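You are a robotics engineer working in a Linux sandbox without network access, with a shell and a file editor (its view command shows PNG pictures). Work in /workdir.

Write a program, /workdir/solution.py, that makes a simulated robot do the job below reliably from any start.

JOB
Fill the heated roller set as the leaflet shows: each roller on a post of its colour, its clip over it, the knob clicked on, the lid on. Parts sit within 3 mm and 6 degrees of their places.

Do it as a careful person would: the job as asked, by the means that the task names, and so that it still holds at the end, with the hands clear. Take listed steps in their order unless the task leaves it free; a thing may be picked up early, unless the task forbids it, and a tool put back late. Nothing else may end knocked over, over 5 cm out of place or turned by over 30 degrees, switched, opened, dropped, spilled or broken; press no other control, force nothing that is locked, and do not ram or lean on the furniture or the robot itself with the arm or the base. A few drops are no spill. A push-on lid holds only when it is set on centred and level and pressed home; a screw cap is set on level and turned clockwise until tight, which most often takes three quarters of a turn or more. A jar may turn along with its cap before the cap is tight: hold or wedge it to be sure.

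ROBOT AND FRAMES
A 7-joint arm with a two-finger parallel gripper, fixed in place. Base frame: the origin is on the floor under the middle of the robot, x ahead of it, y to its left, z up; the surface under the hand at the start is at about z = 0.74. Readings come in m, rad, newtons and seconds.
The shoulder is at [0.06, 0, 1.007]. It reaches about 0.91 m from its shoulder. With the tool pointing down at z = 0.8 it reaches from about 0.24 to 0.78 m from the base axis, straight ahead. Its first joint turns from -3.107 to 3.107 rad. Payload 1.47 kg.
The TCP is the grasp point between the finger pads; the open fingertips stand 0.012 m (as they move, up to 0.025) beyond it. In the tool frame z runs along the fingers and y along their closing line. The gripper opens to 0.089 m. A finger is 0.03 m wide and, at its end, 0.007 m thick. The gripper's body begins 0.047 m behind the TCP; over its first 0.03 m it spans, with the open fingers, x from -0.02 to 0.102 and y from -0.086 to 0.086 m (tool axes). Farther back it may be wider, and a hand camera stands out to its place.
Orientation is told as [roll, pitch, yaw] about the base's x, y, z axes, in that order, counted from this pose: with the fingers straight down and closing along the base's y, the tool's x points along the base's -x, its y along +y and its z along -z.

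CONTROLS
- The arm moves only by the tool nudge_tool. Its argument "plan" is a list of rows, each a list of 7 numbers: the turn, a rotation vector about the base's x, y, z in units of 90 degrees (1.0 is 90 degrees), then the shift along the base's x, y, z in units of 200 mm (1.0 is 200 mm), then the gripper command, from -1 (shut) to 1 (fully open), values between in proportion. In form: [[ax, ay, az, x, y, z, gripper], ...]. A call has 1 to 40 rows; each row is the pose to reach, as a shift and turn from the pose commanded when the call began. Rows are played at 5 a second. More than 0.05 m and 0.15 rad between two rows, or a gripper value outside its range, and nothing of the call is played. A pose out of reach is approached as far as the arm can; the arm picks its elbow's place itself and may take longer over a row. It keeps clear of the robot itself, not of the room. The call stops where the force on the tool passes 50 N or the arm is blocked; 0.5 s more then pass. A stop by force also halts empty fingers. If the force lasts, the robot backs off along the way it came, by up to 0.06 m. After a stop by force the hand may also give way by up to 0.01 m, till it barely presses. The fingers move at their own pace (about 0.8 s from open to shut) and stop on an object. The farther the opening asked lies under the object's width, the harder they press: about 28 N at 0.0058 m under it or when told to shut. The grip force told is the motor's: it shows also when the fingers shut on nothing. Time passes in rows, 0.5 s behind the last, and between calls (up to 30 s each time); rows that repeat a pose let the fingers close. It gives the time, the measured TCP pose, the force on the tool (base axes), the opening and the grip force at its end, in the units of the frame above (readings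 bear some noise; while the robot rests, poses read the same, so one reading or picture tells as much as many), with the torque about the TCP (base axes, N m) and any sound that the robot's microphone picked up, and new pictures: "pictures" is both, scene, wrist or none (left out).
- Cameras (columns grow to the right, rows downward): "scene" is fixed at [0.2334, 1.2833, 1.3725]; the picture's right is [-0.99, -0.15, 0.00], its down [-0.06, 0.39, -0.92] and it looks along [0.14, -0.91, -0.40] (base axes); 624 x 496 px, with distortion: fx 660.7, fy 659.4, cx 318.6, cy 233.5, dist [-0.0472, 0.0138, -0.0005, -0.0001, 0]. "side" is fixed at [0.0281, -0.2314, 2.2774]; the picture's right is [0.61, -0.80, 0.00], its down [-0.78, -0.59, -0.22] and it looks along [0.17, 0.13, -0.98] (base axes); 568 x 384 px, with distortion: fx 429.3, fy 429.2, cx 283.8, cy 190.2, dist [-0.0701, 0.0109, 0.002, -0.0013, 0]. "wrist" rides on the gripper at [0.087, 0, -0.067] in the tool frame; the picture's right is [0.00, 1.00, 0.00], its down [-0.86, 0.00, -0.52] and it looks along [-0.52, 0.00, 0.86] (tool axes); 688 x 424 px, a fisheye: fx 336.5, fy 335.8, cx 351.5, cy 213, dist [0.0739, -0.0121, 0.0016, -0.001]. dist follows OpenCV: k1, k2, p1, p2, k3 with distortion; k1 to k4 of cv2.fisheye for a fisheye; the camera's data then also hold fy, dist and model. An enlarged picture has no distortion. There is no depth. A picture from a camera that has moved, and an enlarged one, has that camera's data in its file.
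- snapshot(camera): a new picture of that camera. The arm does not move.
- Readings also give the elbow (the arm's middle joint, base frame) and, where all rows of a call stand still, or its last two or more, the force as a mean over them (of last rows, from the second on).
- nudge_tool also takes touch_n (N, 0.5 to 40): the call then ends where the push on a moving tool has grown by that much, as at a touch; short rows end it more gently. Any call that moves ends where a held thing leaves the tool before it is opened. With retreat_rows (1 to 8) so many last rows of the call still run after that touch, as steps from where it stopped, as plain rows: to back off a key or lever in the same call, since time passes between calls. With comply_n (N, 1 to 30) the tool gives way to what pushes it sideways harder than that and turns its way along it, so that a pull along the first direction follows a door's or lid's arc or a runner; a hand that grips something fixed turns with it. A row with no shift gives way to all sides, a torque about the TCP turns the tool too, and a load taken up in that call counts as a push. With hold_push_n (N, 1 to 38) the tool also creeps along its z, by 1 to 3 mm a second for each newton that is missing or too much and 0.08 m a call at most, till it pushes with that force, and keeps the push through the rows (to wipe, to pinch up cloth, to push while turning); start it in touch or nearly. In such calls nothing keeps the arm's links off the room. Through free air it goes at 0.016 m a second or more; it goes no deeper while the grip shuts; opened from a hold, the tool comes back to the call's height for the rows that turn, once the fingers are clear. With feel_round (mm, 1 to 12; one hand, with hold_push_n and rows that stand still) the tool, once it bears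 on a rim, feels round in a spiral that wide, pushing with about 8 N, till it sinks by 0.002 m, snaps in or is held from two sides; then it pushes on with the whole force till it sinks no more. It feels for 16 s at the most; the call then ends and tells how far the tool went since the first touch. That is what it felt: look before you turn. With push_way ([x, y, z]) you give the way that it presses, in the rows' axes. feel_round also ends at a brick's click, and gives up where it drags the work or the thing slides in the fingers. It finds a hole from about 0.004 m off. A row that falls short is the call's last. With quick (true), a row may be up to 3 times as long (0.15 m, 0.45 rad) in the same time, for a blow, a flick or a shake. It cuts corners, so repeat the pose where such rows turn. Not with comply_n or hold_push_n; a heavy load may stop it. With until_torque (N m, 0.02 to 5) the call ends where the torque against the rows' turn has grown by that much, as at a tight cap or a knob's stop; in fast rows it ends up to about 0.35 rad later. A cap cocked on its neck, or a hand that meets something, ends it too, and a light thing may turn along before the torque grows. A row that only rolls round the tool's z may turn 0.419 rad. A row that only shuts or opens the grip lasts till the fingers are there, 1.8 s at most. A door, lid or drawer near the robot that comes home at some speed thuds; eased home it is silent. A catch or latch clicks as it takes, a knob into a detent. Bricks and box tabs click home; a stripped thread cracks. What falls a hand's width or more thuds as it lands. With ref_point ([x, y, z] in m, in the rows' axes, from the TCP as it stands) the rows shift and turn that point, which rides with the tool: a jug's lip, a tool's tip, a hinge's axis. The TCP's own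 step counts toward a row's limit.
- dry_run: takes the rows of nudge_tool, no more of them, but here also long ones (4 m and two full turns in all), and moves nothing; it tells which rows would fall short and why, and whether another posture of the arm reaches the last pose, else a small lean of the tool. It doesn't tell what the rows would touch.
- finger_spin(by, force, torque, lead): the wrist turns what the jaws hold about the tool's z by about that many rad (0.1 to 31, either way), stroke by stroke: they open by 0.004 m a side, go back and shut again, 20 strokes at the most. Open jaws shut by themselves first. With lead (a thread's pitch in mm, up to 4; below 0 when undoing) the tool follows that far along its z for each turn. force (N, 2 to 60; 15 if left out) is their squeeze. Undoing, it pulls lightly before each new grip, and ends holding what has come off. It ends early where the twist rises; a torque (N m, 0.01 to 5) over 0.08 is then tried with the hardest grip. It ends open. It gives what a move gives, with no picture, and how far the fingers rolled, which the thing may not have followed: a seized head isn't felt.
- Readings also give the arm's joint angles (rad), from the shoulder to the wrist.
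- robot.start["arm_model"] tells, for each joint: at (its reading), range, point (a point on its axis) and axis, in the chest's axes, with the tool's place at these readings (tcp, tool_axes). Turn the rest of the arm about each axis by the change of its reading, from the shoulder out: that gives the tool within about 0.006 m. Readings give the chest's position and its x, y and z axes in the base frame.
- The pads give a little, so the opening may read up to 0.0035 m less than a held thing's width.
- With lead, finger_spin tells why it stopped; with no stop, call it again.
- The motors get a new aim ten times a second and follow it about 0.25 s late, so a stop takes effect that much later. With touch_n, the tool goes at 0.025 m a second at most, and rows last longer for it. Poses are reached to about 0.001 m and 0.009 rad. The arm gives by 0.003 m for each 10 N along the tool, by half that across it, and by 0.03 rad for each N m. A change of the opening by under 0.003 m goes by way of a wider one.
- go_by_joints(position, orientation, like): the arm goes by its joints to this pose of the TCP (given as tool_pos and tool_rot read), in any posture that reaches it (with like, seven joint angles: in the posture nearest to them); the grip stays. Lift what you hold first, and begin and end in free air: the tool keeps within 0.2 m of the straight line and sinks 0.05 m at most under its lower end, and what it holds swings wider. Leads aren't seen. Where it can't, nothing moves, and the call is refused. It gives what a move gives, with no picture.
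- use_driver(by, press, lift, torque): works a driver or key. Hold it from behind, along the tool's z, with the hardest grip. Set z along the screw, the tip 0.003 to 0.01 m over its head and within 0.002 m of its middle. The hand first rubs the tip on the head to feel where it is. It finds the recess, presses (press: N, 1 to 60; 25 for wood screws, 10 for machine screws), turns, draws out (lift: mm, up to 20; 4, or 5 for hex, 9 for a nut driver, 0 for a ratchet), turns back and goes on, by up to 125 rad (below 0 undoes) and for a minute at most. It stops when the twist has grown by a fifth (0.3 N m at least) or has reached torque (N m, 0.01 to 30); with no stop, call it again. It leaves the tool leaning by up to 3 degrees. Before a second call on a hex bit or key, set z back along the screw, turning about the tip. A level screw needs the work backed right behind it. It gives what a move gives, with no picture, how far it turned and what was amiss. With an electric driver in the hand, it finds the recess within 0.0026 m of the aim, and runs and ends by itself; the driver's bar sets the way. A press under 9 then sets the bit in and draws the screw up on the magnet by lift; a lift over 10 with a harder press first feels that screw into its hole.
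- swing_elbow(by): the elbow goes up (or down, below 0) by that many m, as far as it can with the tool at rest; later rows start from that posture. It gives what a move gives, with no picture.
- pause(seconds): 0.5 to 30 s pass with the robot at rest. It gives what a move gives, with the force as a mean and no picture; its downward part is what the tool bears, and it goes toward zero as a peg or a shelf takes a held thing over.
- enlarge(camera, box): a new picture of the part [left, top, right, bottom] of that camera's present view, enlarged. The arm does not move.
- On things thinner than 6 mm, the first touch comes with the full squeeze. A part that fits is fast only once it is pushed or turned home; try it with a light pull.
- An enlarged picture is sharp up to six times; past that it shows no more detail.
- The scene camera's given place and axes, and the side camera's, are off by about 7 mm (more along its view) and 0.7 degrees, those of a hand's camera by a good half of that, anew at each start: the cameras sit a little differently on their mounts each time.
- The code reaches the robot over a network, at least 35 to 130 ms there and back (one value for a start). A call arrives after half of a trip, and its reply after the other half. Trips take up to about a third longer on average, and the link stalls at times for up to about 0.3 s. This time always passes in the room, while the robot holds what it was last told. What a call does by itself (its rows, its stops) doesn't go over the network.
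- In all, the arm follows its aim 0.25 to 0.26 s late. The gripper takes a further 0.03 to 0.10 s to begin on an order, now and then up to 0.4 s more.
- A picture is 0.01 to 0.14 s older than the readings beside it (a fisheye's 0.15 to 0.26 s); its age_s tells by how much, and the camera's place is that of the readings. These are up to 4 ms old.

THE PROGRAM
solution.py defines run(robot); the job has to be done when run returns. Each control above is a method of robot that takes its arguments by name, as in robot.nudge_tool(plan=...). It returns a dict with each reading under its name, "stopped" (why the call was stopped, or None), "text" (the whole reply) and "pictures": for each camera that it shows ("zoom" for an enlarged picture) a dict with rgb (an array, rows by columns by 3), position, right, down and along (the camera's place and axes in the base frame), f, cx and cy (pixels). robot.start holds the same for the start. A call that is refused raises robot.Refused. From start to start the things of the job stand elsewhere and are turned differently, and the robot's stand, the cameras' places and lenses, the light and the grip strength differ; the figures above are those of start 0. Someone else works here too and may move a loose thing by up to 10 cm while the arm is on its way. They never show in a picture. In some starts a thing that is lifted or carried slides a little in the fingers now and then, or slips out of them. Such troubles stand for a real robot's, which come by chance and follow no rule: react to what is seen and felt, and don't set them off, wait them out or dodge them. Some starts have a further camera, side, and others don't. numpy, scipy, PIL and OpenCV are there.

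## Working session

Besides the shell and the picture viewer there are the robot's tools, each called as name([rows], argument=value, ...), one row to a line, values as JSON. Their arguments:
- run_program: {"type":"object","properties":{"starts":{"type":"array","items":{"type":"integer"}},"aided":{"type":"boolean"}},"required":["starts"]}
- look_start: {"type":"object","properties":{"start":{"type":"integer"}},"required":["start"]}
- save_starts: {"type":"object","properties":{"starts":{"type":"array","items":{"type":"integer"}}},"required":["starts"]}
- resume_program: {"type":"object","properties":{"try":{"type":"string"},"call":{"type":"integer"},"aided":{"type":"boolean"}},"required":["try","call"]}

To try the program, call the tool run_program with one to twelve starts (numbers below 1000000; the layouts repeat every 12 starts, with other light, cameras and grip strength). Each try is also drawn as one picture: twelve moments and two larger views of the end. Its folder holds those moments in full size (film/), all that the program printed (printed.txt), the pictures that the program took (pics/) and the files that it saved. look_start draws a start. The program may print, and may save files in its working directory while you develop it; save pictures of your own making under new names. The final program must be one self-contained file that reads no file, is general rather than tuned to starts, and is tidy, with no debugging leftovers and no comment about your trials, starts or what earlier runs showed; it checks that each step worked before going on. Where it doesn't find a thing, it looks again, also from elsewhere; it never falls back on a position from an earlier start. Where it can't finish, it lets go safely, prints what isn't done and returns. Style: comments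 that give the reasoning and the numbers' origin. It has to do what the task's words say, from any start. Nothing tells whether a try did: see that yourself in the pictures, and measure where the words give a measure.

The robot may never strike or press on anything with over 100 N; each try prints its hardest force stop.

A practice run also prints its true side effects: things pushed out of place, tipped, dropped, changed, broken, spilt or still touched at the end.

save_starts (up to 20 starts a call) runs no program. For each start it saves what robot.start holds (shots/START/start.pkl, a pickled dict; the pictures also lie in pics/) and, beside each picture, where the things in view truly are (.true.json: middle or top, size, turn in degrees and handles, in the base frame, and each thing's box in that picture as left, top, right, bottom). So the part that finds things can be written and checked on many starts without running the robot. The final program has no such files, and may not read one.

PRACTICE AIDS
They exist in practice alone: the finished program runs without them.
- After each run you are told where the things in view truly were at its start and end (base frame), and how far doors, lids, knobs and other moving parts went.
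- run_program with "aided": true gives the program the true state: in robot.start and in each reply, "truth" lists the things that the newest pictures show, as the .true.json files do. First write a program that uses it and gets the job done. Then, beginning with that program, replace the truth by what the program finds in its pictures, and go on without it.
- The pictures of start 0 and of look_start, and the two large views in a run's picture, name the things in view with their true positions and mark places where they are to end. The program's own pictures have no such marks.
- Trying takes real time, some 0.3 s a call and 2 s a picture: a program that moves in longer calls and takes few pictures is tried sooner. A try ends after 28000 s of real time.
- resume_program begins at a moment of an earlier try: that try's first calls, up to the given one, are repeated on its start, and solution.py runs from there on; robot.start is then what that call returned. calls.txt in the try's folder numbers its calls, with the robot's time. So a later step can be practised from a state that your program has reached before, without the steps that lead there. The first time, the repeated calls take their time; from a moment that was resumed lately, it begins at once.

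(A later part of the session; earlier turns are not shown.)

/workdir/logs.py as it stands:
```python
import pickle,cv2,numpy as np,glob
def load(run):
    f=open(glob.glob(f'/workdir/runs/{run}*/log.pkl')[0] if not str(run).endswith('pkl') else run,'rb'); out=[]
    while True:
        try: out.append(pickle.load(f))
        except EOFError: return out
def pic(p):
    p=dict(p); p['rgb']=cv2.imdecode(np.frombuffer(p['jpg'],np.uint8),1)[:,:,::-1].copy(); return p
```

```bash
cd /workdir && cat src/g_job.py src/rec.py build.sh ev.sh ln.sh show.sh
```

```text
# ---------------------------------------------------------------- the job

class Stuck(Exception):
    """The job can't go on."""


class Job:
    def __init__(self, robot):
        self.arm, self.rng = Arm(robot), np.random.default_rng(0)
        self.table = None
        self.failed_grasps = []  # poses of the tool

    def log(self, *words):  #D
        arm = self.arm  #D
        print(arm.robot._n, arm.reply["time"], *words, "| F", arm.reply["wrist_force"], "w", arm.width, arm.reply["stopped"] or "", flush=True)  #D

    def to_do(self):
        return [seat for seat in SEATS if not self.table or seat not in self.table.filled]

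    # ------------------------------------------------------------ getting about

    def rise(self, speed=0.15):
        arm = self.arm
        pose = aloft(arm.aim, bulk(arm.width, arm.held))
        if pose.p[2] > arm.aim.p[2] + 0.005:
            arm.move(pose, speed=speed)

    def travel(self, pose):
        """Goes to a pose by way of the cruising height. False if it can't be reached."""
        arm, goal = self.arm, self.arm.model.solve(pose)
        if goal is None:
            return False
        if near(arm.aim, pose, 0.03, 0.2):
            return arm.move(pose)
        self.rise()
        if self.table:
            for via in Planner(arm, self.table).route(goal, bulk(arm.width, arm.held)):
                self.log("via", np.round(via, 2))  #D
                arm.swing(arm.model.forward(via)[0], via)
        return arm.swing(pose, goal)

    # ------------------------------------------------------------ looking

    def survey(self, offset=0.0):
        """Pictures of all that the arm can reach, from two arcs 0.48 above the table."""
        arm, views = self.arm, []
        stations = list(enumerate(np.radians(np.arange(-80, 101, 15)) + offset))
        for n, bearing in stations[::1 if arm.model.bearing(arm.tool.p) < 0.2 else -1]:
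            radius, lean = (0.44, 0.45) if n % 2 else (0.62, 0.66)
            R = tool_axes(np.pi + bearing, lean)
            eye = arm.model.shoulder * [1, 1, 0] + radius * heading(bearing) + (TABLE + 0.48) * UP
            if self.travel(Pose(R, eye - R @ arm.camera.mount.p)):
                views.append(arm.overview())
        return views

    def look_round(self, place):
        """Pictures of one part of the table, from four sides."""
        arm, views = self.arm, []
        bearing = arm.model.bearing(place)
        away = np.clip(np.linalg.norm((place - arm.model.shoulder)[:2]), 0.42, 0.64)
        for out, aside in ((-0.02, 0.13), (0.1, 0.06), (0.1, -0.06), (-0.02, -0.13)):
            eye = arm.model.shoulder * [1, 1, 0] + turn(bearing * UP) @ [away + out, aside, TABLE + 0.4]
            ahead = np.arctan2((place - eye) @ heading(bearing), 0.4)
            R = tool_axes(np.pi + bearing, np.clip(0.4 + ahead, 0.15, 1.0))
            if self.travel(Pose(R, eye - R @ arm.camera.mount.p)):
                views.append(arm.overview())
        return views

    def close_ups(self, point, distance, lean, frame):
        """Enlarged pictures of a point that take in the points of `frame`: each from another side,
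        the nearest side first."""
        arm = self.arm
        for yaw in yaw_of(arm.tool) + np.pi + np.array([0, 1.6, -1.6, 3.1, 0.8, -0.8, 2.4, -2.4]):
            if self.travel(aloft(arm.viewpoint(point, distance, yaw, lean), bulk(arm.width, arm.held))):
                if not arm.held and arm.opening < OPEN:
                    arm.move(opening=OPEN)
                yield arm.close_up(frame)

    def get_to_know(self):
        """Finds the heater, calibrates the camera on it, then finds all else."""
        arm, views = self.arm, []
        arm.move(arm.aim.shifted(UP * max(TABLE + 0.38 - arm.aim.p[2], 0)), opening=OPEN)  # over the leaflet
        for offset in (0.0, -0.65, 0.65):
            views += self.survey(offset)
            spotted = [spot_heater(view, view.pose.p, 0.25, TABLE + DECK_HEIGHT, np.arange(0, 2 * np.pi, 0.1))
                       for view in views[-13:]]
            heater, score = max(spotted, key=lambda pair: pair[1], default=(None, 0))
            self.log("heater", score)  #D
            if score < 0.3:
                continue
            close = []
            for yaw, lean, distance in ((2.6, 0, 0.26), (1.3, 0.6, 0.24), (0, -0.1, 0.27), (-1.3, 0.43, 0.32), (-2.6, 0, 0.3)):
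                if self.travel(arm.viewpoint(heater.p, distance, arm.model.bearing(heater.p) + np.pi + yaw, lean)):
                    close.append(arm.close_up(heater.p + 0.11 * heading(np.arange(12) * np.pi / 6)))
            arm.camera.balance(close + best_views(views, heater.p, 1), heater)
            for view in views:
                view.forget()
            heater, error = calibrate(arm.camera, heater, close + best_views(views, heater.p, 7))
            self.log("calibrated", round(error, 5), np.round(heater.p, 4), round(np.degrees(yaw_of(heater)), 2))  #D
            arm.robot.note("cal", (arm.camera.gain, arm.camera.error.R, arm.camera.error.p, heater.R, heater.p))  #D
            if error < 0.0005:
                self.table = Table(heater, views, self.rng)
                return
        raise Stuck("the heater wasn't found")

    def search(self, place=None):
        """Takes stock anew, round one place or everywhere."""
        self.log("SEARCH", place)  #D
        self.rise()
        self.arm.move(opening=OPEN)
        if place is None:
            self.table.take_stock(self.survey(self.rng.uniform(-0.26, 0.26)))
        else:
            self.table.take_stock(self.look_round(place), place, 0.3)

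    def find_heater_again(self):
        """For a heater that has been moved: looks up to 0.15 round its last place."""
        table = self.table
        around = table.heater.p + 0.25 * heading(np.arange(12) * np.pi / 6)
        for view in self.close_ups(table.heater.p, 0.42, GAZE_LEAN, around):
            pose, score = spot_heater(view, table.heater.p, 0.15, table.heater.p[2], np.arange(0, 2 * np.pi, 0.05))
            self.log("HEATER AGAIN", score, pose.p)  #D
            if score > 0.1:
                table.move_heater(refine(pose, [DECK], [view], (0.016, 0.01, 0.005), 3 * ON_TABLE)[0])
                if pose := table.fit_heater([view], self.arm.held):
                    return table.move_heater(pose)
        raise Stuck("the heater is no longer to be seen")

    def look_down_on(self, seat):
        """Pictures of the deck from straight above a seat. Each one brings the heater's pose up to
        date, for it slides a little as parts are put on."""
        table = self.table
        for _ in range(2):
            frame = table.heater.out(DECK.pose.out((DECK.shape.half + 0.015) * CORNERS))
            foot = table.heater.out(seat.pose.p * [1, 1, 0])
            for view in self.close_ups(foot, 0.25, GAZE_LEAN, frame):
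                pose = table.fit_heater([view], self.arm.held)
                if pose is None:
                    break
                table.move_heater(pose)
                self.arm.robot.note("down", (pose.R, pose.p, SEATS.index(seat), [SEATS.index(s) for s in table.filled]))  #D
                yield view
            self.find_heater_again()

    def inspect(self, seat):
        """The roller or clip as it sits on its seat, or None if two looks show none."""
        table, seen = self.table, None
        for view in itertools.islice(self.look_down_on(seat), 2):
            part = table.seated(seat)
            if seat.kind == "clip":
                top = part.pose.out((part.shape.radius + 0.006) * part.shape.arc + part.shape.half * UP)
                seen = locate_on_roller(part, self.arm.close_up(top))
            else:
                marked, unmarked = coverage(part, [view], [])
                seen = part if marked > 3 * unmarked else None  # the bare disc would fill under half of it
            if seen:
                break
        self.log("inspected", seat, seat.pose.p[0], bool(seen))  #D
        table.mark(seat, bool(seen))
        return seen

    def look_closely(self, thing):
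        """A loose thing as it shows from just above it, or None if it isn't there."""
        others = self.table.others(thing)
        views = [self.arm.close_up(thing.pose.out((thing.shape.half + 0.012) * CORNERS))]
        seen = settle(thing, views, others, (0.005, 0.003, 0.0015, 0.001))
        if seen.match < 0.55:
            anew = recognise(views, thing.colour, (thing.kind,), thing.pose.p, others, self.rng)
            self.log("  anew", round(seen.match, 2), round(anew.match, 2), np.round((anew.pose.p - thing.pose.p) * 1e3, 1))  #D
            seen = anew if anew.match > seen.match + 0.15 else seen
        if seen.pose.R[:, 2] @ thing.pose.R[:, 2] < 0:
            seen.pose = seen.pose @ Pose(END_OVER_END)
        self.log("look", np.round((seen.pose.p - thing.pose.p) * 1e3, 1), np.round(np.degrees(rotvec_of(seen.pose.R @ thing.pose.R.T)), 1), round(seen.match, 2))  #D
        self.arm.robot.note("look", (seen.kind, seen.colour, seen.pose.R, seen.pose.p, thing.pose.R, thing.pose.p))  #D
        return seen if seen.match > 0.15 else None

    # ------------------------------------------------------------ taking a part

    def hover(self, thing, grasp):
        """Brings the open fingers to 0.015 above a thing."""
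        pose, hand = thing.pose @ grasp.tool, bulk(grasp.opening)
        over = thing.cloud()[:, 2].max() + 0.015 - pose.out(hand)[:, 2].min()
        return self.travel(aloft(pose, hand)) and self.arm.move(pose.shifted(over * UP), opening=grasp.opening, touch_n=5)

    def grip(self, thing, grasp):
        """Lowers the fingers round a thing and shuts them. True if they stop at its width."""
        arm, pose = self.arm, thing.pose @ grasp.tool
        arm.move(pose.shifted((arm.aim.p - pose.p - 0.005) * UP), pose, touch_n=5)
        self.log("down", np.round((arm.tool.p - pose.p) * 1e3, 1))  #D
        if np.linalg.norm(arm.tool.p - pose.p) > 0.005:
            return False
        arm.move(opening=0)
        self.log("shut", np.round((arm.tool.p - pose.p) * 1e3, 1), round(grasp.width, 4))  #D
        if abs(arm.width - grasp.width) > 0.005:
            arm.move(opening=grasp.opening)
            return False
        return True

    def pick(self, thing, grasp):
        """True when the part is in the hand."""
        arm, table = self.arm, self.table
        self.log("PICK", thing, np.round(thing.pose.p, 3), "tilt", round(np.degrees(thing.tilt())), "hand", round(np.degrees(angle_between((thing.pose @ grasp.tool).R[:, 2], -UP))), "cost", round(grasp.cost, 2), round(grasp.opening, 3))  #D
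        arrived = self.hover(thing, grasp)
        seen = self.look_closely(thing) if arrived else None
        table.loose.remove(thing)
        if seen and not near(seen.pose, thing.pose, 0.005, 0.17):
            table.loose.append(seen)  # the grasp has to be chosen anew
            return False
        if seen and self.grip(seen, grasp):
            arm.held = seen.at(arm.tool.inverse() @ seen.pose)
            arm.held.pose.p[1] = 0  # the pads centre it
            return True
        if seen or not arrived:
            self.failed_grasps.append(thing.pose @ grasp.tool)
        self.search(thing.pose.p)
        return False

    # ------------------------------------------------------------ putting it down

    def let_go(self, opening):
        self.arm.held = None
        self.arm.move(opening=opening)
        self.rise(0.1)

    def carry_to(self, landing):
        """Brings the held part over its landing. Gives the tool's pose for setting it down there, or
        None if the part has slid, or the heater moved, so far that the landing must be chosen anew."""
        arm, table, before = self.arm, self.table, self.arm.held
        if not self.travel(aloft(landing.pose @ before.pose.inverse(), bulk(arm.width, before))):
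            return None
        if landing.seat and before.kind != "lid":
            pose = table.fit_heater([arm.overview()], before)
            if not (pose and near(pose, table.heater, 0.003, 0.03)):
                next(self.look_down_on(landing.seat), None)
                return None
        around = arm.tool.out(before.pose.out((before.shape.half + 0.01) * CORNERS))
        view = arm.overview() if before.kind == "lid" else arm.close_up(around)
        arm.held = locate_in_hand(before, view, table.others(), self.rng)
        self.log("in hand", np.round((arm.held.pose.p - before.pose.p) * 1e3, 1), np.round(np.degrees(rotvec_of(arm.held.pose.R @ before.pose.R.T)), 1), round(arm.held.match, 2))  #D
        arm.robot.note("held", (before.kind, before.colour, arm.held.pose.R, arm.held.pose.p, before.pose.R, before.pose.p, table.heater.R, table.heater.p, [SEATS.index(s) for s in table.filled]))  #D
        return landing.pose @ arm.held.pose.inverse() if near(arm.held.pose, before.pose, 0.005, 0.07) else None

    def lower(self, goal, force):
        """Goes straight down on a pose till the part bears; 4 mm past it, since the arm gives by
        3 mm for 10 N. Tells how far above the pose it ended."""
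        arm = self.arm
        arm.move(goal.shifted((arm.aim.p - goal.p - 0.01) * UP), goal.shifted(-0.004 * UP), touch_n=force)
        self.log("lowered", np.round((arm.tool.p - goal.p) * 1e3, 1), arm.sounds)  #D
        return arm.tool.p[2] - goal.p[2]

    def seat_part(self, goal):
        """Puts the held part on its seat. True if it went all the way down and, for the knob, is fast."""
        arm, kind = self.arm, self.arm.held.kind
        arm.sounds = ""
        short = self.lower(goal, 10)
        if short > 0.02 and kind in ("knob", "lid"):
            return False
        for force in dict(knob=(25, 38), lid=(15,)).get(kind, (10,) if short > 0.0035 else ()):
            if "snap" not in arm.sounds:
                arm.move(hold=5, hold_push_n=force, feel_round=3, push_way=[0, 0, -1])
                self.log("felt", np.round((arm.tool.p - goal.p) * 1e3, 1), arm.sounds)  #D
        if arm.tool.p[2] - goal.p[2] > 0.006:
            return False
        if kind == "knob" and "snap" not in arm.sounds:  # unheard: try it with a light pull
            return not arm.move(arm.aim.shifted(0.008 * UP), speed=0.005, touch_n=4)
        return True

    def set_on_table(self, goal, opening):
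        arm = self.arm
        self.lower(goal, 5)
        part = arm.held.at(top_up(arm.tool @ arm.held.pose))
        self.let_go(opening)
        self.table.loose.append(part)

    def deliver(self, width, tries):
        """Brings the held part to a seat, which it gives. Where the grasp doesn't suit one, or so
        many tries have failed, it sets the part on the table to be taken anew."""
        arm = self.arm
        for _ in range(7):
            self.rise()
            landing = Planner(arm, self.table).landing(arm.held, width, seats=tries > 0)
            self.log("landing", landing and (round(landing.cost, 2), landing.seat and landing.seat.pose.p[0], np.round(landing.pose.p, 3)))  #D
            if landing is None:
                break
            goal = self.carry_to(landing)
            if goal and not landing.seat:
                return self.set_on_table(goal, width + 0.016)
            if goal and self.seat_part(goal):
                self.let_go(width + LET_GO)
                return landing.seat
            tries -= bool(goal)
        return self.put_down_anyhow()

    def put_down_anyhow(self):
        """Lowers the held part on a free spot with the hand upright, however it hangs in the fingers."""
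        arm = self.arm
        self.log("ANYHOW")  #D
        points = bulk(arm.width, arm.held)
        for spot in Planner(arm, self.table).spots:
            if self.travel(aloft(Pose(tool_axes(np.pi + arm.model.bearing(spot)), spot), points)):
                break
        self.set_on_table(arm.aim.shifted((TABLE - arm.aim.out(points)[:, 2].min()) * UP), OPEN)

    # ------------------------------------------------------------ checking

    def check_clip(self, seat, share):
        """Sees that a clip is on, and sets it right if it is off by more than this share of the
        3 mm and 6 degrees allowed."""
        arm, table = self.arm, self.table
        for _ in range(3):
            clip = self.inspect(seat)
            if not clip or near(clip.pose, table.seated(seat).pose, 0.003 * (share + 0.2), np.radians(6) * share):
                return
            table.mark(seat, False)
            grasp = Planner(arm, table).grasp(clip)
            table.mark(seat, True)
            self.log("STRAIGHTEN", grasp and grasp.cost)  #D
            if grasp and self.hover(clip, grasp) and self.grip(clip, grasp):
                arm.move(table.heater @ seat.pose @ grasp.tool)
                self.let_go(grasp.width + LET_GO)

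    def check_lid(self, seat):
        """Sees from two sides that the lid is down all round. One that isn't counts as loose again."""
        table, lid = self.table, self.table.seated(seat)
        views = list(itertools.islice(self.close_ups(lid.pose.p, 0.3, 0.0, lid.pose.p + (0.12 * CORNERS - 0.1 * UP) * [1, 1, 0.4]), 2))
        seen = settle(lid, views, [])
        self.log("lid seen", np.round(lid.pose.into(seen.pose.p) * 1e3, 1), np.round(np.degrees(rotvec_of(seen.pose.R @ lid.pose.R.T)), 1), round(seen.match, 2))  #D
        if seen.match > 0.15 and near(seen.pose, lid.pose, 0.004, 0.04):
            table.mark(seat, True)
        elif seen.match > 0.15:
            table.loose.append(seen)

    def check_rows(self):
        """True if all nine clips are still on, and so the rollers in them."""
        for seat in SEATS:
            if seat.kind == "clip":
                self.check_clip(seat, 0.65)
        return self.to_do()[0].colour == "dark"

    # ------------------------------------------------------------ the steps

    def choose(self, things, seats=True):
        """The one of these things that is best to take, and the grasp for it; or None."""
        planner, options = Planner(self.arm, self.table), []
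        for thing in things:
            shunned = [pose.R for pose in self.failed_grasps if np.linalg.norm(pose.p - thing.pose.p) < 0.05]
            if grasp := planner.grasp(thing, shunned, seats):
                options.append((thing, grasp))
        return min(options, key=lambda option: option[1].cost, default=None)

    def move_part(self, thing, grasp, tries):
        """Takes a part, brings it to a seat or a free spot, and sees how that went."""
        arm, table = self.arm, self.table
        try:
            seat = self.pick(thing, grasp) and self.deliver(grasp.width, tries)
        except Dropped:
            self.log("DROPPED", np.round(arm.tool.p, 3), arm.sounds)  #D
            place = arm.tool.p
            self.let_go(grasp.width + LET_GO)
            if thing.colour != "dark" and np.linalg.norm((place - table.heater.p)[:2]) < 0.12:
                for seat in table.free_seats(thing):
                    self.inspect(seat)
            return self.search(place)
        if not seat:
            return
        if seat.kind == "roller":
            self.inspect(seat)
        elif seat.kind == "clip":
            self.check_clip(seat, 0.55)
        elif seat.kind == "knob":
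            table.mark(seat, True)
        else:
            self.check_lid(seat)

    def advance(self, part):
        """Does the next thing toward seating a part of this sort."""
        table = self.table
        candidates = [thing for thing in table.loose if part.like(thing)]
        if not candidates:
            for seat in table.free_seats(part) * (part.colour != "dark"):
                self.inspect(seat)
            for _ in range(3):
                if not table.free_seats(part) or any(map(part.like, table.loose)):
                    return
                self.search()
            if not any(map(part.like, table.loose)):
                raise Stuck(f"a {part} wasn't found")
        elif choice := self.choose(candidates):
            self.move_part(*choice, tries=1 if part.kind == "lid" else 2)
        else:  # hemmed in: clear a neighbour away, or else look at it anew
            self.log("NO GRASP", part)  #D
            place = candidates[0].pose.p
            neighbours = [t for t in table.loose if t not in candidates and t.whole()[-1].distance(place) < 0.07]
            if choice := self.choose(neighbours, seats=False):
                self.move_part(*choice, tries=0)
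            else:
                table.loose.remove(candidates[0])
                self.search(place)

    def work(self):
        """Goes through the leaflet's steps, and no farther than one that can't be done."""
        self.get_to_know()
        efforts, checked_for = collections.Counter(), None
        while self.to_do():
            part = self.to_do()[0]
            efforts[str(part)] += 1
            if efforts[str(part)] > (10 if part.colour == "dark" else 22):
                raise Stuck(f"a {part} couldn't be put on")
            if part.colour == "dark" and (part.kind == "lid" or checked_for is not part) and not self.check_rows():
                continue
            checked_for = part
            self.advance(part)

    def finish(self):
        """Leaves the hand empty and well above everything."""
        arm = self.arm
        try:
            if arm.held:
                self.put_down_anyhow()
        except Dropped:
            self.let_go(OPEN)
        self.rise()
        arm.move(arm.aim.shifted(0.06 * UP), opening=OPEN)


def run(robot):
    robot = _Rec(robot)  #D
    job = Job(robot)
    try:
        job.work()
    except (Stuck, robot.Refused) as trouble:
        print("Stopped:", trouble)
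    except Exception:  #D
        import traceback; print(traceback.format_exc())  #D
    job.finish()
    left = collections.Counter(map(str, job.to_do()))
    print("Not done: " + ", ".join(f"{name} ({count})" for name, count in left.items()) if left else "All done.")
    print("real", _tm.time() - robot._t0, " " * 3000)  #D

# ---- development recorder
import pickle as _pk, time as _tm
class _Rec:
    def __init__(s, robot):
        s._r=robot; s.start=robot.start; s.Refused=robot.Refused; s._f=open('log.pkl','wb'); s._n=0; s._t0=_tm.time(); s._save('start',{},robot.start,0)
    def _save(s,name,kw,r,dt):
        d=dict(r); d['pictures']={c:{**{k:v for k,v in p.items() if k!='rgb'},'jpg':cv2.imencode('.jpg',p['rgb'][:,:,::-1],[cv2.IMWRITE_JPEG_QUALITY,95,cv2.IMWRITE_JPEG_SAMPLING_FACTOR,cv2.IMWRITE_JPEG_SAMPLING_FACTOR_444])[1].tobytes()} for c,p in (r.get('pictures') or {}).items()}
        _pk.dump((s._n,name,kw,d,dt),s._f); s._f.flush()
    def note(s,name,obj):
        _pk.dump((s._n,'note',name,obj,0),s._f); s._f.flush()
    def __getattr__(s,name):
        f=getattr(s._r,name)
        def call(**kw):
            t=_tm.time(); s._n+=1
            try: r=f(**kw)
            except s.Refused as e:
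                print('   [refused]',s._n,name,e); s._save(name,kw,{'refused':str(e)},_tm.time()-t); raise
            s._save(name,kw,r,_tm.time()-t); return r
        return call
#!/bin/bash
cd /workdir
if [ "$1" = final ]; then cat src/[a-k]_*.py | grep -v '#D$' > solution.py; else cat src/[a-k]_*.py src/rec.py $1 > solution.py; fi
python -c "import solution"
#!/bin/bash
# main events of a run
./show.sh $1 ${2:-110} | grep -E "PICK|DROP|SEARCH|AGAIN|STRAIGHT|ANYHOW|NO GRASP|inspected.*False|felt|anew|Stopped|done|Error|lid seen|gone|real" | sed 's/ w 0.*//'
#!/bin/bash
# lines of a run between two call numbers
./show.sh $1 ${4:-130} | awk -v a=$2 -v b=$3 '/^[0-9]+ /{n=$1} n>=a && n<=b'
#!/bin/bash
grep -v '^ *$' runs/$1/printed.txt | grep -v '^[a-z_ ]*[a-z]:\|^joints allow\|^stopped in\|^the tool went' | sed 's/| F.*\] w /w /; s/np.float64//g; s/array//g; s/stopped in row \([0-9]*\): the force on the tool changed.*/TOUCH/' | cut -c1-${2:-170}
```

```bash
cd /workdir && ./ev.sh 013_start3 120 | awk 'NR>18' | head -120
```

```text
371 599.2 felt [ 1.1  3.5 62.1] 
378 622.0 felt [ 2.3  3.1 62. ] 
385 635.4 PICK pink roller [0.213 0.455 0.779] tilt 0 hand 0 cost 0.34 0.04
408 668.9 HEATER AGAIN 0.8703107237815857 [0.51175144 0.35989531 0.78790568]
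411 675.3 HEATER AGAIN 0.9392104148864746 [0.51232381 0.36028142 0.7879057 ]
420 686.2 HEATER AGAIN 0.9395787715911865 [0.51211887 0.36002867 0.78790573]
426 693.8 HEATER AGAIN 0.9393579363822937 [0.51175064 0.35988307 0.78790575]
426 693.8 inspected pink roller 0.06 False
426 693.8 SEARCH None
467 741.0 PICK pink roller [0.587 0.361 0.819] tilt 0 hand 0 cost 2.27 0.04
491 776.8 HEATER AGAIN 0.8039829134941101 [0.51182979 0.35970687 0.78790578]
494 783.4 HEATER AGAIN 0.9434335231781006 [0.5120429  0.36020588 0.78790579]
497 788.1 PICK pink clip [0.365 0.214 0.77 ] tilt 0 hand 0 cost 1.01 0.046
520 822.7 HEATER AGAIN 0.8646100163459778 [0.51186238 0.35983355 0.78790582]
526 831.5 HEATER AGAIN 0.8675104975700378 [0.512158   0.36027737 0.78790583]
526 831.5 inspected pink clip 0.0 False
526 831.5 PICK pink clip [ 0.728 -0.073  0.777] tilt 0 hand 0 cost 1.07 0.046
577 892.4 ANYHOW
582 906.5 PICK pink clip [0.213 0.456 0.777] tilt 0 hand 0 cost 0.99 0.046
601 947.9 felt [ 1.4  1.8 56. ] 
632 977.0 ANYHOW
637 991.9 PICK pink clip [0.215 0.458 0.776] tilt 2 hand 2 cost 0.99 0.046
662 1038.6 felt [-0.1 -2.  55.2] 
675 1067.8 felt [ 2.1 -1.4 56. ] 
682 1082.7 PICK pink clip [0.215 0.453 0.776] tilt 0 hand 0 cost 0.95 0.046
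686 1088.7   anew 0.47 0.48 [-0.6 -0.   0.6]
707 1122.6 felt [ 2.  -0.7 55.7] 
714 1136.2 felt [-2.  -2.9 56.7] 
721 1150.9 PICK pink clip [0.214 0.455 0.776] tilt 0 hand 0 cost 0.95 0.046
752 1202.3 felt [-1.4  0.9 55.2] 
765 1231.3 felt [-0.9  1.9 55.5] 
772 1246.2 PICK pink clip [0.215 0.455 0.776] tilt 0 hand 0 cost 0.94 0.046
776 1252.1   anew 0.41 0.43 [-1.9  0.3  2. ]
821 1307.2 felt [-2.  -2.  55.6] 
821 1307.2 ANYHOW
827 1321.6 PICK pink clip [0.216 0.459 0.775] tilt 3 hand 3 cost 0.98 0.046
876 1373.8 ANYHOW
881 1387.7 PICK pink clip [0.214 0.457 0.777] tilt 0 hand 0 cost 0.98 0.046
885 1393.7 PICK pink clip [0.215 0.463 0.777] tilt 0 hand 0 cost 0.98 0.046
936 1447.9 ANYHOW
937 1451.1 DROPPED [0.214 0.454 0.935] thud
938 1452.4 SEARCH [0.2135 0.4543 0.9346]
951 1465.8 PICK pink clip [0.241 0.425 0.764] tilt 90 hand 16 cost 3.06 0.046
956 1477.2 PICK pink clip [0.241 0.427 0.764] tilt 90 hand 60 cost 3.74 0.046
1039 1581.5 ANYHOW
1042 1592.6 DROPPED [0.214 0.454 0.796] thud
1044 1595.9 SEARCH [0.2139 0.4541 0.7964]
1057 1610.8 PICK pink clip [0.224 0.487 0.778] tilt 0 hand 0 cost 0.99 0.046
1077 1655.3 felt [ 0.5  0.1 55. ] 
1108 1684.3 ANYHOW
1113 1698.5 PICK pink clip [0.213 0.454 0.775] tilt 0 hand 0 cost 0.98 0.046
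1160 1750.2 ANYHOW
1165 1763.7 PICK pink clip [0.217 0.458 0.777] tilt 6 hand 6 cost 0.99 0.046
1178 1799.2 felt [-1.6  1.3 55.9] 
1203 1839.5 felt [-1.   2.  55.7] 
1210 1854.3 PICK pink clip [0.216 0.454 0.777] tilt 0 hand 0 cost 0.94 0.046
1247 1913.1 felt [-1.5  1.1 55.3] 
1260 1925.9 ANYHOW
1265 1939.9 PICK pink clip [0.215 0.46  0.776] tilt 3 hand 3 cost 0.99 0.046
1314 2009.4 felt [-1.3  2.2 55.4] 
1314 2009.4 ANYHOW
1320 2025.4 PICK pink clip [0.215 0.455 0.775] tilt 0 hand 0 cost 0.98 0.046
1369 2077.6 ANYHOW
1374 2091.6 PICK pink clip [0.217 0.453 0.777] tilt 0 hand 0 cost 0.98 0.046
1387 2127.4 felt [ 1.1  2.2 55.4] 
1424 2164.5 ANYHOW
1429 2178.9 PICK pink clip [0.213 0.456 0.775] tilt 0 hand 0 cost 0.99 0.046
1442 2214.4 felt [-1.8  2.4 55.4] 
1479 2250.9 ANYHOW
1484 2265.3 PICK pink clip [0.214 0.454 0.775] tilt 0 hand 0 cost 0.99 0.046
1533 2317.7 ANYHOW
1538 2331.9 PICK pink clip [0.213 0.451 0.777] tilt 0 hand 0 cost 0.99 0.046
1587 2383.7 ANYHOW
Stopped: a pink clip couldn't be put on
Not done: pink clip (3), knob (1), lid (1)
real 3168.523056745529                                                                                                  
```

```bash
cd /workdir && cat dev.py u17.py u13.py u16.py calls.py
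```

```text
import glob,json,time,pickle,sys
for f in sorted(glob.glob('/workdir/src/[a-k]_*.py')):
    exec(compile(open(f).read(),f,'exec'))
import logs
from mont import mont
np.set_printoptions(precision=2,suppress=True,linewidth=200)
def meas(r): return Pose(Rotation.from_euler('xyz',r['tool_rot']).as_matrix()@TOOL_ZERO,r['tool_pos'])
def dataset(s):
    L=logs.load(glob.glob(f'/workdir/runs/009_start{s}/log.pkl')[0]); st=L[0][3]
    cam=Camera(st['pictures']['wrist'],meas(st)); G=[]
    for n,name,kw,r,dt in L[1:]:
        if name=='note': G.append((r,[])); continue
        for c,p in r['pictures'].items(): G[-1][1].append(View(logs.pic(p),cam,0.089))
    return st,cam,G
def draw(view,things,gamma=0.7,scale=1):
    im=np.clip(255*(view.rgb[:,:,::-1]/np.percentile(view.rgb,99.5))**gamma,0,255).astype(np.uint8).copy()
    if scale!=1: im=cv2.resize(im,None,fx=scale,fy=scale,interpolation=cv2.INTER_CUBIC)
    for t in things:
        P=t.pose.out(t.shape.outline(t.pose.into(view.pose.p))[0]); px=(view.project(P)+.5)*scale-.5
        for u,v in np.round(px).astype(int):
            if 0<=u<im.shape[1] and 0<=v<im.shape[0]: im[v:v+1+(view.dist is None),u:u+1+(view.dist is None)]=(0,255,255) if t.kind!='clip' else (0,255,0)
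    return im
def masks(v):
    im=(draw(v,[])*0.6).astype(np.uint8)
    for c,col in (('dark',(0,255,255)),('purple',(255,0,120)),('teal',(200,255,0)),('pink',(120,80,255))):
        im[(v.map('mask',c)>0)]=col
    im[v.map('clear')==0]//=3
    return im
def caldata(s):
    st,cam,G=dataset(s); g,R,p,HR,Hp=pickle.load(open('/workdir/cal.pkl','rb'))[s]; cam.gain=g; cam.error=Pose(R,p); return st,cam,G,Pose(HR,Hp)
def truthing(t):
    c=dict(s='pink',m='teal',l='purple')[t['name'][0]]; k=t['name'].split()[-1]
    return Thing(k,c,SHAPES[k,c],Pose(turn(np.radians(t['yaw'])*UP),t['centre']))
KN=np.array([(286,-574),(566,-62),(403,-237),(537,79),(668,-56),(502,1),(642,85),(590,140),(641,70),(270,-526),(288,-388),(716,-98)])/1e3
HN=np.array([(592,-387),(700,132),(560,-366),(853,94),(874,116),(744,131),(791,162),(764,195),(697,195),(596,-488),(590,-445),(819,117)])/1e3
def crop(v,P,h,things=(),scale=4,im=None):
    im=draw(v,things,scale=scale) if im is None else cv2.resize(im,None,fx=scale,fy=scale,interpolation=0)
    c=(v.project(np.array(P))+.5)*scale
    return cv2.getRectSubPix(im,(int(2*h*scale),)*2,(float(round(c[0]))-.5,float(round(c[1]))-.5))
def rundata(run):
    """camera, heater, list of (n,name,kw,reply,view) and notes"""
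    L=logs.load(glob.glob(f'/workdir/runs/{run}/log.pkl')[0]); st=L[0][3]
    cam=Camera(st['pictures']['wrist'],meas(st)); V=[]; N=[]; H=None
    for n,name,kw,r,dt in L[1:]:
        if name=='note':
            if kw=='cal': cam.gain=r[0]; cam.error=Pose(r[1],r[2]); H=Pose(r[3],r[4])
            N.append((n,kw,r,len(V))); continue
        if 'grip_width' in r: w=r['grip_width']
        for c,p in r.get('pictures',{}).items():
            v=View(logs.pic(p),cam,w); v.n=n; v.truth=r.get('truth'); V.append(v)
    return L,cam,H,V,N
def label(im,s): cv2.putText(im,str(s),(4,18),0,0.55,(0,0,255),2); return im
from dev import *
# pictures by call number: run:n,n[:colour]
ims=[]; S=int(sys.argv[1])
for a in sys.argv[2:]:
    run,ns,*col=a.split(':'); L,cam,H,V,N=rundata(run)
    for n0 in map(int,ns.split(',')):
        v=min(V,key=lambda v:abs(v.n-n0)); im=draw(v,[])
        if col: cv2.drawContours(im,cv2.findContours(v.map('mask',col[0]),cv2.RETR_LIST,1)[0],-1,(0,255,255),1)
        if v.dist is not None: im=im[:,132:556]
        ims.append(label(cv2.resize(im,(S,S),interpolation=cv2.INTER_AREA),run[9:]+':'+str(v.n)))
k=min(1600//S,len(ims))
while len(ims)%k: ims.append(ims[0]*0)
cv2.imwrite('v/a.png',np.vstack([np.hstack(ims[i:i+k]) for i in range(0,len(ims),k)]))
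from dev import *
import io,contextlib
def downs(run):
    L,cam,H,V,N=rundata(run); out=[]
    for n,k,r,i in N:
        if k=='down': out.append((n,Pose(r[0],r[1]),SEATS[r[2]],[SEATS[j] for j in r[3]],V[i-1]))
    return out
if __name__=='__main__':
  ims=[]
  for run,ns in (('012_start0',(169,173,195)),('012_start5',(500,507,513))):
    D=[d for d in downs(run) if d[2].kind=='clip']
    for n0 in ns:
        n,H,seat,fl,v=min(D,key=lambda d:abs(d[0]-n0)); c=seat.at(H@seat.pose); top=c.pose.out(c.shape.half*UP)
        print(n,v.rgb.shape,v.pixel_size(top),end=''); clip_turn(c,v)
        h=0.027/v.pixel_size(top)
        ims.append(np.vstack([label(cv2.resize(crop(v,top,h,scale=2),(260,260)),n),cv2.resize(crop(v,top,h,scale=2,im=masks(v)),(260,260))]))
  cv2.imwrite('v/a.png',np.hstack(ims))
from u13 import *
def sides(H,v,fl):
    oth=placed(H,POSTS+fl)
    p,pl,c=find_outline(DECK.at(H@DECK.pose),v,0.002,oth); e=-((p-v.pose.p)*pl).sum(1)*1e3; l=H.into(p)-DECK.pose.p
    return ' '.join(f'{nm} {np.median(e[m]):5.2f}({m.sum():3d})' if m.any() else f'{nm}   -       ' for nm,m in (('+x',l[:,0]>0.0865),('-x',l[:,0]<-0.0865),('+y',l[:,1]>0.0695),('-y',l[:,1]<-0.0695)))
for run in sys.argv[1:]:
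  D=downs(run)
  for n,H,seat,fl,v in D[:3]+D[5:26:3]:
    fl=fl+[seat]; cov=[tuple(s.pose.p[:2]) for s in fl]; ds=[d for d in DISCS if tuple(d.pose.p[:2]) not in cov]
    H2,s=refine(H,ds,[v],(0.002,0.001),ON_TABLE,placed(H,POSTS+fl)) if ds else (H,0)
    print(n,len(ds),H.into(H2.p)[:2]*1e3,round(s,2),sides(H2,v,fl),(H.into(v.pose.p)*1e3).round(),round(np.degrees(wrap(yaw_of(v.tool)-yaw_of(H)))),(H.p[:2]*1e3).round(1))
import sys,logs
for a in sys.argv[1:]:
    run,ns=a.split(':'); L=logs.load(f'/workdir/runs/{run}/log.pkl'); want=set()
    for x in ns.split(','):
        x=list(map(int,x.split('-'))); want|=set(range(x[0],x[-1]+1))
    for n,name,kw,r,dt in L:
        if n in want and name!='note': print(n,name[:6],*[r[k] for k in ('refused','time','tool_pos','tool_rot','wrist_force','mean force','grip_width','finger_force','the tool went since the first touch','heard') if k in r],(r.get('stopped') or '')[8:50])
```

```bash
cd /workdir && ./ln.sh 013_start3 300 640 130 | grep -v "down\b.*w 0\|shut\|via" | head -150
```

```text
300 478.0 lowered [ 0.2 -0.  -0.2]  w 0.0354 
   heater [0.29 0.11] 1.1 0.75
   ring 0.73 [-0.1 -0.2] [-0.1 -0.7] -0.7 99
308 486.0 inspected teal clip -0.06 True w 0.0882 
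308 486.0 PICK pink roller [0.283 0.259 0.772] tilt 0 hand 0 cost 0.26 0.04 w 0.0882 
313 496.1 look [ 0.5 -0.3 -1.7] [-0. -0.  0.] 0.9 w 0.0397 
316 501.1 landing ((0.14), (0.0), ([0.539, 0.325, 0.819])) w 0.0234 
   heater [-0.35  0.15] -1.0 0.98
320 504.5 in hand [ 0.4  0.  -0.4] [ 0.1 -0.3 -0. ] 0.99 w 0.0234 
321 509.4 lowered [0.4 0.3 0. ]  w 0.0234 
   heater [ 0.02 -0.04] -1.4 0.52
328 517.7 inspected pink roller 0.0 True w 0.0887 
328 517.7 PICK pink roller [0.284 0.644 0.78 ] tilt 0 hand 0 cost 0.36 0.04 w 0.0887 
333 526.6 look [ 0.4  0.3 -1.8] [-0. -0.  0.] 0.85 w 0.04 
336 531.7 landing ((0.22), (0.06), ([0.587, 0.36 , 0.819])) w 0.0241 
   heater [-0.27  0.12] 0.5 0.94
340 535.4 in hand [ 0.   0.  -0.1] [ 0.  -0.2  0. ] 0.99 w 0.0241 
341 540.6 lowered [-0.   0.8 -0. ]  w 0.0241 TOUCH
   heater [-0.04 -0.04] -1.5 0.33
351 552.8 HEATER AGAIN 0.9180922508239746 [0.5120605  0.36070201 0.78790563] w 0.0888 
   heater [-0.07 -0.03] -1.3 0.7
   heater [0.6  0.21] -0.8 0.33
357 560.2 HEATER AGAIN 0.9129224419593811 [0.51186745 0.3598593  0.78790566] w 0.0888 
   heater [-0.07  0.04] -1.4 0.68
357 560.2 inspected pink roller 0.06 False w 0.0888 
357 560.2 PICK pink roller [0.178 0.756 0.772] tilt 0 hand 30 cost 0.92 0.04 w 0.0888 
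362 570.4 look [ 0.7  0.2 -1.9] [-0. -0. -0.] 0.89 w 0.0402 
365 575.9 landing ((0.52), (0.06), ([0.587, 0.359, 0.819])) w 0.0243 
   heater [0.9  0.78] -1.4 0.51
369 579.2 in hand [ 2.3 -0.3 -0.1] [0.5 2.1 0.3] 0.92 w 0.0243 
370 582.0 lowered [ 0.6  0.7 62.5]  w 0.0243 TOUCH
371 599.2 felt [ 1.1  3.5 62.1]  w 0.0243 
372 600.1 landing ((0.44), (0.06), ([0.587, 0.359, 0.819])) w 0.0243 
   heater [0.65 0.63] -1.9 0.53
376 602.3 in hand [ 0.5  0.1 -0.1] [-0.3  2.2 -0.1] 0.88 w 0.0243 
377 604.9 lowered [ 0.7 -0.4 62.5]  w 0.0243 TOUCH
378 622.0 felt [ 2.3  3.1 62. ]  w 0.0237 
379 623.0 landing ((3.23), None, ([0.214, 0.454, 0.779])) w 0.0237 
382 626.0 in hand [-1.   0.2 -0.6] [-0.3  0.1 -0.2] 1.0 w 0.0237 
383 632.3 lowered [-1.   0.1 -0.1]  w 0.0237 
385 635.4 PICK pink roller [0.213 0.455 0.779] tilt 0 hand 0 cost 0.34 0.04 w 0.0401 
390 643.2 look [ 0.2 -0.2 -0.2] [-0.1  0.1 -0. ] 0.89 w 0.0401 
393 648.2 landing ((0.23), (-0.06), ([0.49 , 0.288, 0.819])) w 0.0236 
   heater [0.31 0.77] 0.7 0.78
397 651.9 in hand [-0.2 -0.1  0.2] [-0.  -0.2 -0. ] 0.99 w 0.0236 
398 656.7 lowered [-0.4  1.1 -0.2]  w 0.0236 
   heater [0.22 0.03] 0.2 0.35
408 668.9 HEATER AGAIN 0.8703107237815857 [0.51175144 0.35989531 0.78790568] w 0.0887 
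   heater [-0.02 -0.01] 1.0 0.44
411 675.3 HEATER AGAIN 0.9392104148864746 [0.51232381 0.36028142 0.7879057 ] w 0.0887 
   heater [-0.08 -0.07] 0.8 0.52
   heater [ 0.09 -0.22] -0.9 0.5
414 680.2 inspected pink roller -0.06 True w 0.0887 
   heater [0.16 0.2 ] -0.4 0.42
420 686.2 HEATER AGAIN 0.9395787715911865 [0.51211887 0.36002867 0.78790573] w 0.0887 
   heater [-0.1  -0.07] 0.7 0.64
   heater [0.36 0.01] -0.9 0.42
426 693.8 HEATER AGAIN 0.9393579363822937 [0.51175064 0.35988307 0.78790575] w 0.0887 
   heater [-0.16 -0.11] 1.0 0.64
426 693.8 inspected pink roller 0.06 False w 0.0887 
426 693.8 SEARCH None w 0.0887 
   saw pink roller [0.5868 0.3609 0.8191] 0 0.97 1
467 741.0 PICK pink roller [0.587 0.361 0.819] tilt 0 hand 0 cost 2.27 0.04 w 0.0887 
473 754.0 look [ 0.4 -0.1 -0.6] [-0. -0.  0.] 0.9 w 0.0399 
476 759.0 landing ((0.21), (0.06), ([0.587, 0.359, 0.819])) w 0.0238 
   heater [0.96 1.22] -0.4 0.8
480 761.1 in hand [ 0.7 -0.  -0.2] [0.1 0.5 0. ] 0.99 w 0.0238 
481 766.0 lowered [-0.1  1.6 -0.3]  w 0.0238 
   heater [0.58 0.56] -1.0 0.14
491 776.8 HEATER AGAIN 0.8039829134941101 [0.51182979 0.35970687 0.78790578] w 0.0886 
   heater [0.01 0.05] -0.7 0.4
494 783.4 HEATER AGAIN 0.9434335231781006 [0.5120429  0.36020588 0.78790579] w 0.0886 
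   heater [-0.1  -0.06] 0.5 0.65
   heater [-0.07 -0.18] -0.8 0.46
497 788.1 inspected pink roller 0.06 True w 0.0886 
497 788.1 PICK pink clip [0.365 0.214 0.77 ] tilt 0 hand 0 cost 1.01 0.046 w 0.0886 
502 796.9 look [ 0.9  0.1 -1.5] [ 0.   0.  -1.7] 0.93 w 0.0449 
505 802.1 landing ((0.87), (0.0), ([0.539, 0.324, 0.816])) w 0.0292 
   heater [0.27 0.93] 1.8 0.77
509 806.2 in hand [ 0.7 -0.1  1.3] [ 0.1  0.2 -0.1] 1.0 w 0.0292 
510 811.0 lowered [ 0.   0.2 -0.2]  w 0.0292 
   heater [0.65 0.69] -1.4 0.4
520 822.7 HEATER AGAIN 0.8646100163459778 [0.51186238 0.35983355 0.78790582] w 0.0886 
   heater [-0.03  0.01] 0.4 0.68
   heater [0.23 0.47] -2.1 0.4
526 831.5 HEATER AGAIN 0.8675104975700378 [0.512158   0.36027737 0.78790583] w 0.0886 
   heater [-0.05 -0.01] 0.6 0.68
526 831.5 inspected pink clip 0.0 False w 0.0886 
526 831.5 PICK pink clip [ 0.728 -0.073  0.777] tilt 0 hand 0 cost 1.07 0.046 w 0.0886 
531 842.1 look [-0.4  0.9  0.2] [-0.   0.   0.1] 0.96 w 0.0457 
534 848.1 landing ((0.94), (0.0), ([0.539, 0.324, 0.816])) w 0.0294 
   heater [ 0.31 -0.54] -5.0 0.41
   heater [-0.15 -0.34] -2.6 0.91
541 857.6 landing ((0.82), (0.0), ([0.539, 0.324, 0.816])) w 0.0294 
   heater [ 0.3  -0.11] -0.2 0.41
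   heater [0.04 0.04] -0.2 0.99
547 863.2 landing ((0.82), (0.0), ([0.539, 0.324, 0.816])) w 0.0294 
   heater [ 0.39 -0.09] -1.9 0.4
   heater [0.05 0.07] 0.2 0.99
553 868.9 landing ((0.82), (0.0), ([0.539, 0.324, 0.816])) w 0.0294 
   heater [ 0.39 -0.22] -1.5 0.4
   heater [-0.04  0.04] -0.4 0.98
559 875.2 landing ((0.82), (0.0), ([0.539, 0.324, 0.816])) w 0.0294 
   heater [ 0.33 -0.51] -0.3 0.41
   heater [ 0.1  -0.03] -0.2 1.0
565 881.0 landing ((0.82), (0.0), ([0.539, 0.324, 0.816])) w 0.0294 
   heater [ 0.34 -0.09] 2.4 0.31
   heater [0.13 0.08] 0.7 0.91
571 886.6 landing ((0.82), (0.0), ([0.539, 0.324, 0.816])) w 0.0294 
   heater [ 0.17 -0.24] 1.3 0.43
   heater [-0.44 -0.22] -0.2 0.97
577 892.4 ANYHOW w 0.0294 
580 903.3 lowered [-0.6  1.3  8.8]  w 0.0294 TOUCH
582 906.5 PICK pink clip [0.213 0.456 0.777] tilt 0 hand 0 cost 0.99 0.046 w 0.0889 
586 912.4 look [1.2 4.7 0.3] [ 0.3 -0.2 -0.1] 0.78 w 0.0453 
589 918.0 landing ((0.86), (0.0), ([0.539, 0.324, 0.816])) w 0.0295 
   heater [ 0.59 -0.32] 1.6 0.36
   heater [0.21 0.16] 0.2 0.82
595 924.8 landing ((0.82), (0.0), ([0.539, 0.324, 0.816])) w 0.0295 
   heater [ 0.57 -0.25] -1.7 0.54
599 927.7 in hand [2.5 0.1 0.3] [-0.   2.3  0.1] 0.91 w 0.0295 
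600 930.7 lowered [-0.  -0.4 56.3]  w 0.0295 TOUCH
601 947.9 felt [ 1.4  1.8 56. ]  w 0.0295 
602 948.9 landing ((0.84), (0.0), ([0.539, 0.324, 0.816])) w 0.0295 
   heater [ 0.55 -0.34] -1.4 0.36
   heater [ 0.01 -0.1 ] -0.1 0.99
608 953.9 landing ((0.86), (0.0), ([0.539, 0.324, 0.816])) w 0.0295 
   heater [ 0.49 -0.29] -3.5 0.34
   heater [0.05 0.06] -0.2 0.94
614 959.7 landing ((0.86), (0.0), ([0.539, 0.324, 0.816])) w 0.0295 
   heater [ 0.32 -0.56] 0.8 0.35
   heater [-0.12 -0.04] 0.1 0.92
620 965.5 landing ((0.86), (0.0), ([0.539, 0.324, 0.816])) w 0.0295 
   heater [ 0.65 -0.09] -1.2 0.35
   heater [0.07 0.14] -0.0 0.92
626 971.3 landing ((0.86), (0.0), ([0.539, 0.324, 0.816])) w 0.0295 
   heater [ 0.36 -0.32] -1.4 0.43
   heater [ 0.25 -0.06] -0.0 0.95
632 977.0 ANYHOW w 0.0295 
635 988.2 lowered [-0.8 -0.5  7.5]  w 0.0295 TOUCH
637 991.9 PICK pink clip [0.215 0.458 0.776] tilt 2 hand 2 cost 0.99 0.046 w 0.0882 
```

```bash
cd /workdir && export OMP_NUM_THREADS=1 OPENBLAS_NUM_THREADS=1 && python u17.py 400 013_start3:345,485,536,572:slate 013_start0:400,450:slate 013_start10:450,500:slate
```

```text
(no output)
```

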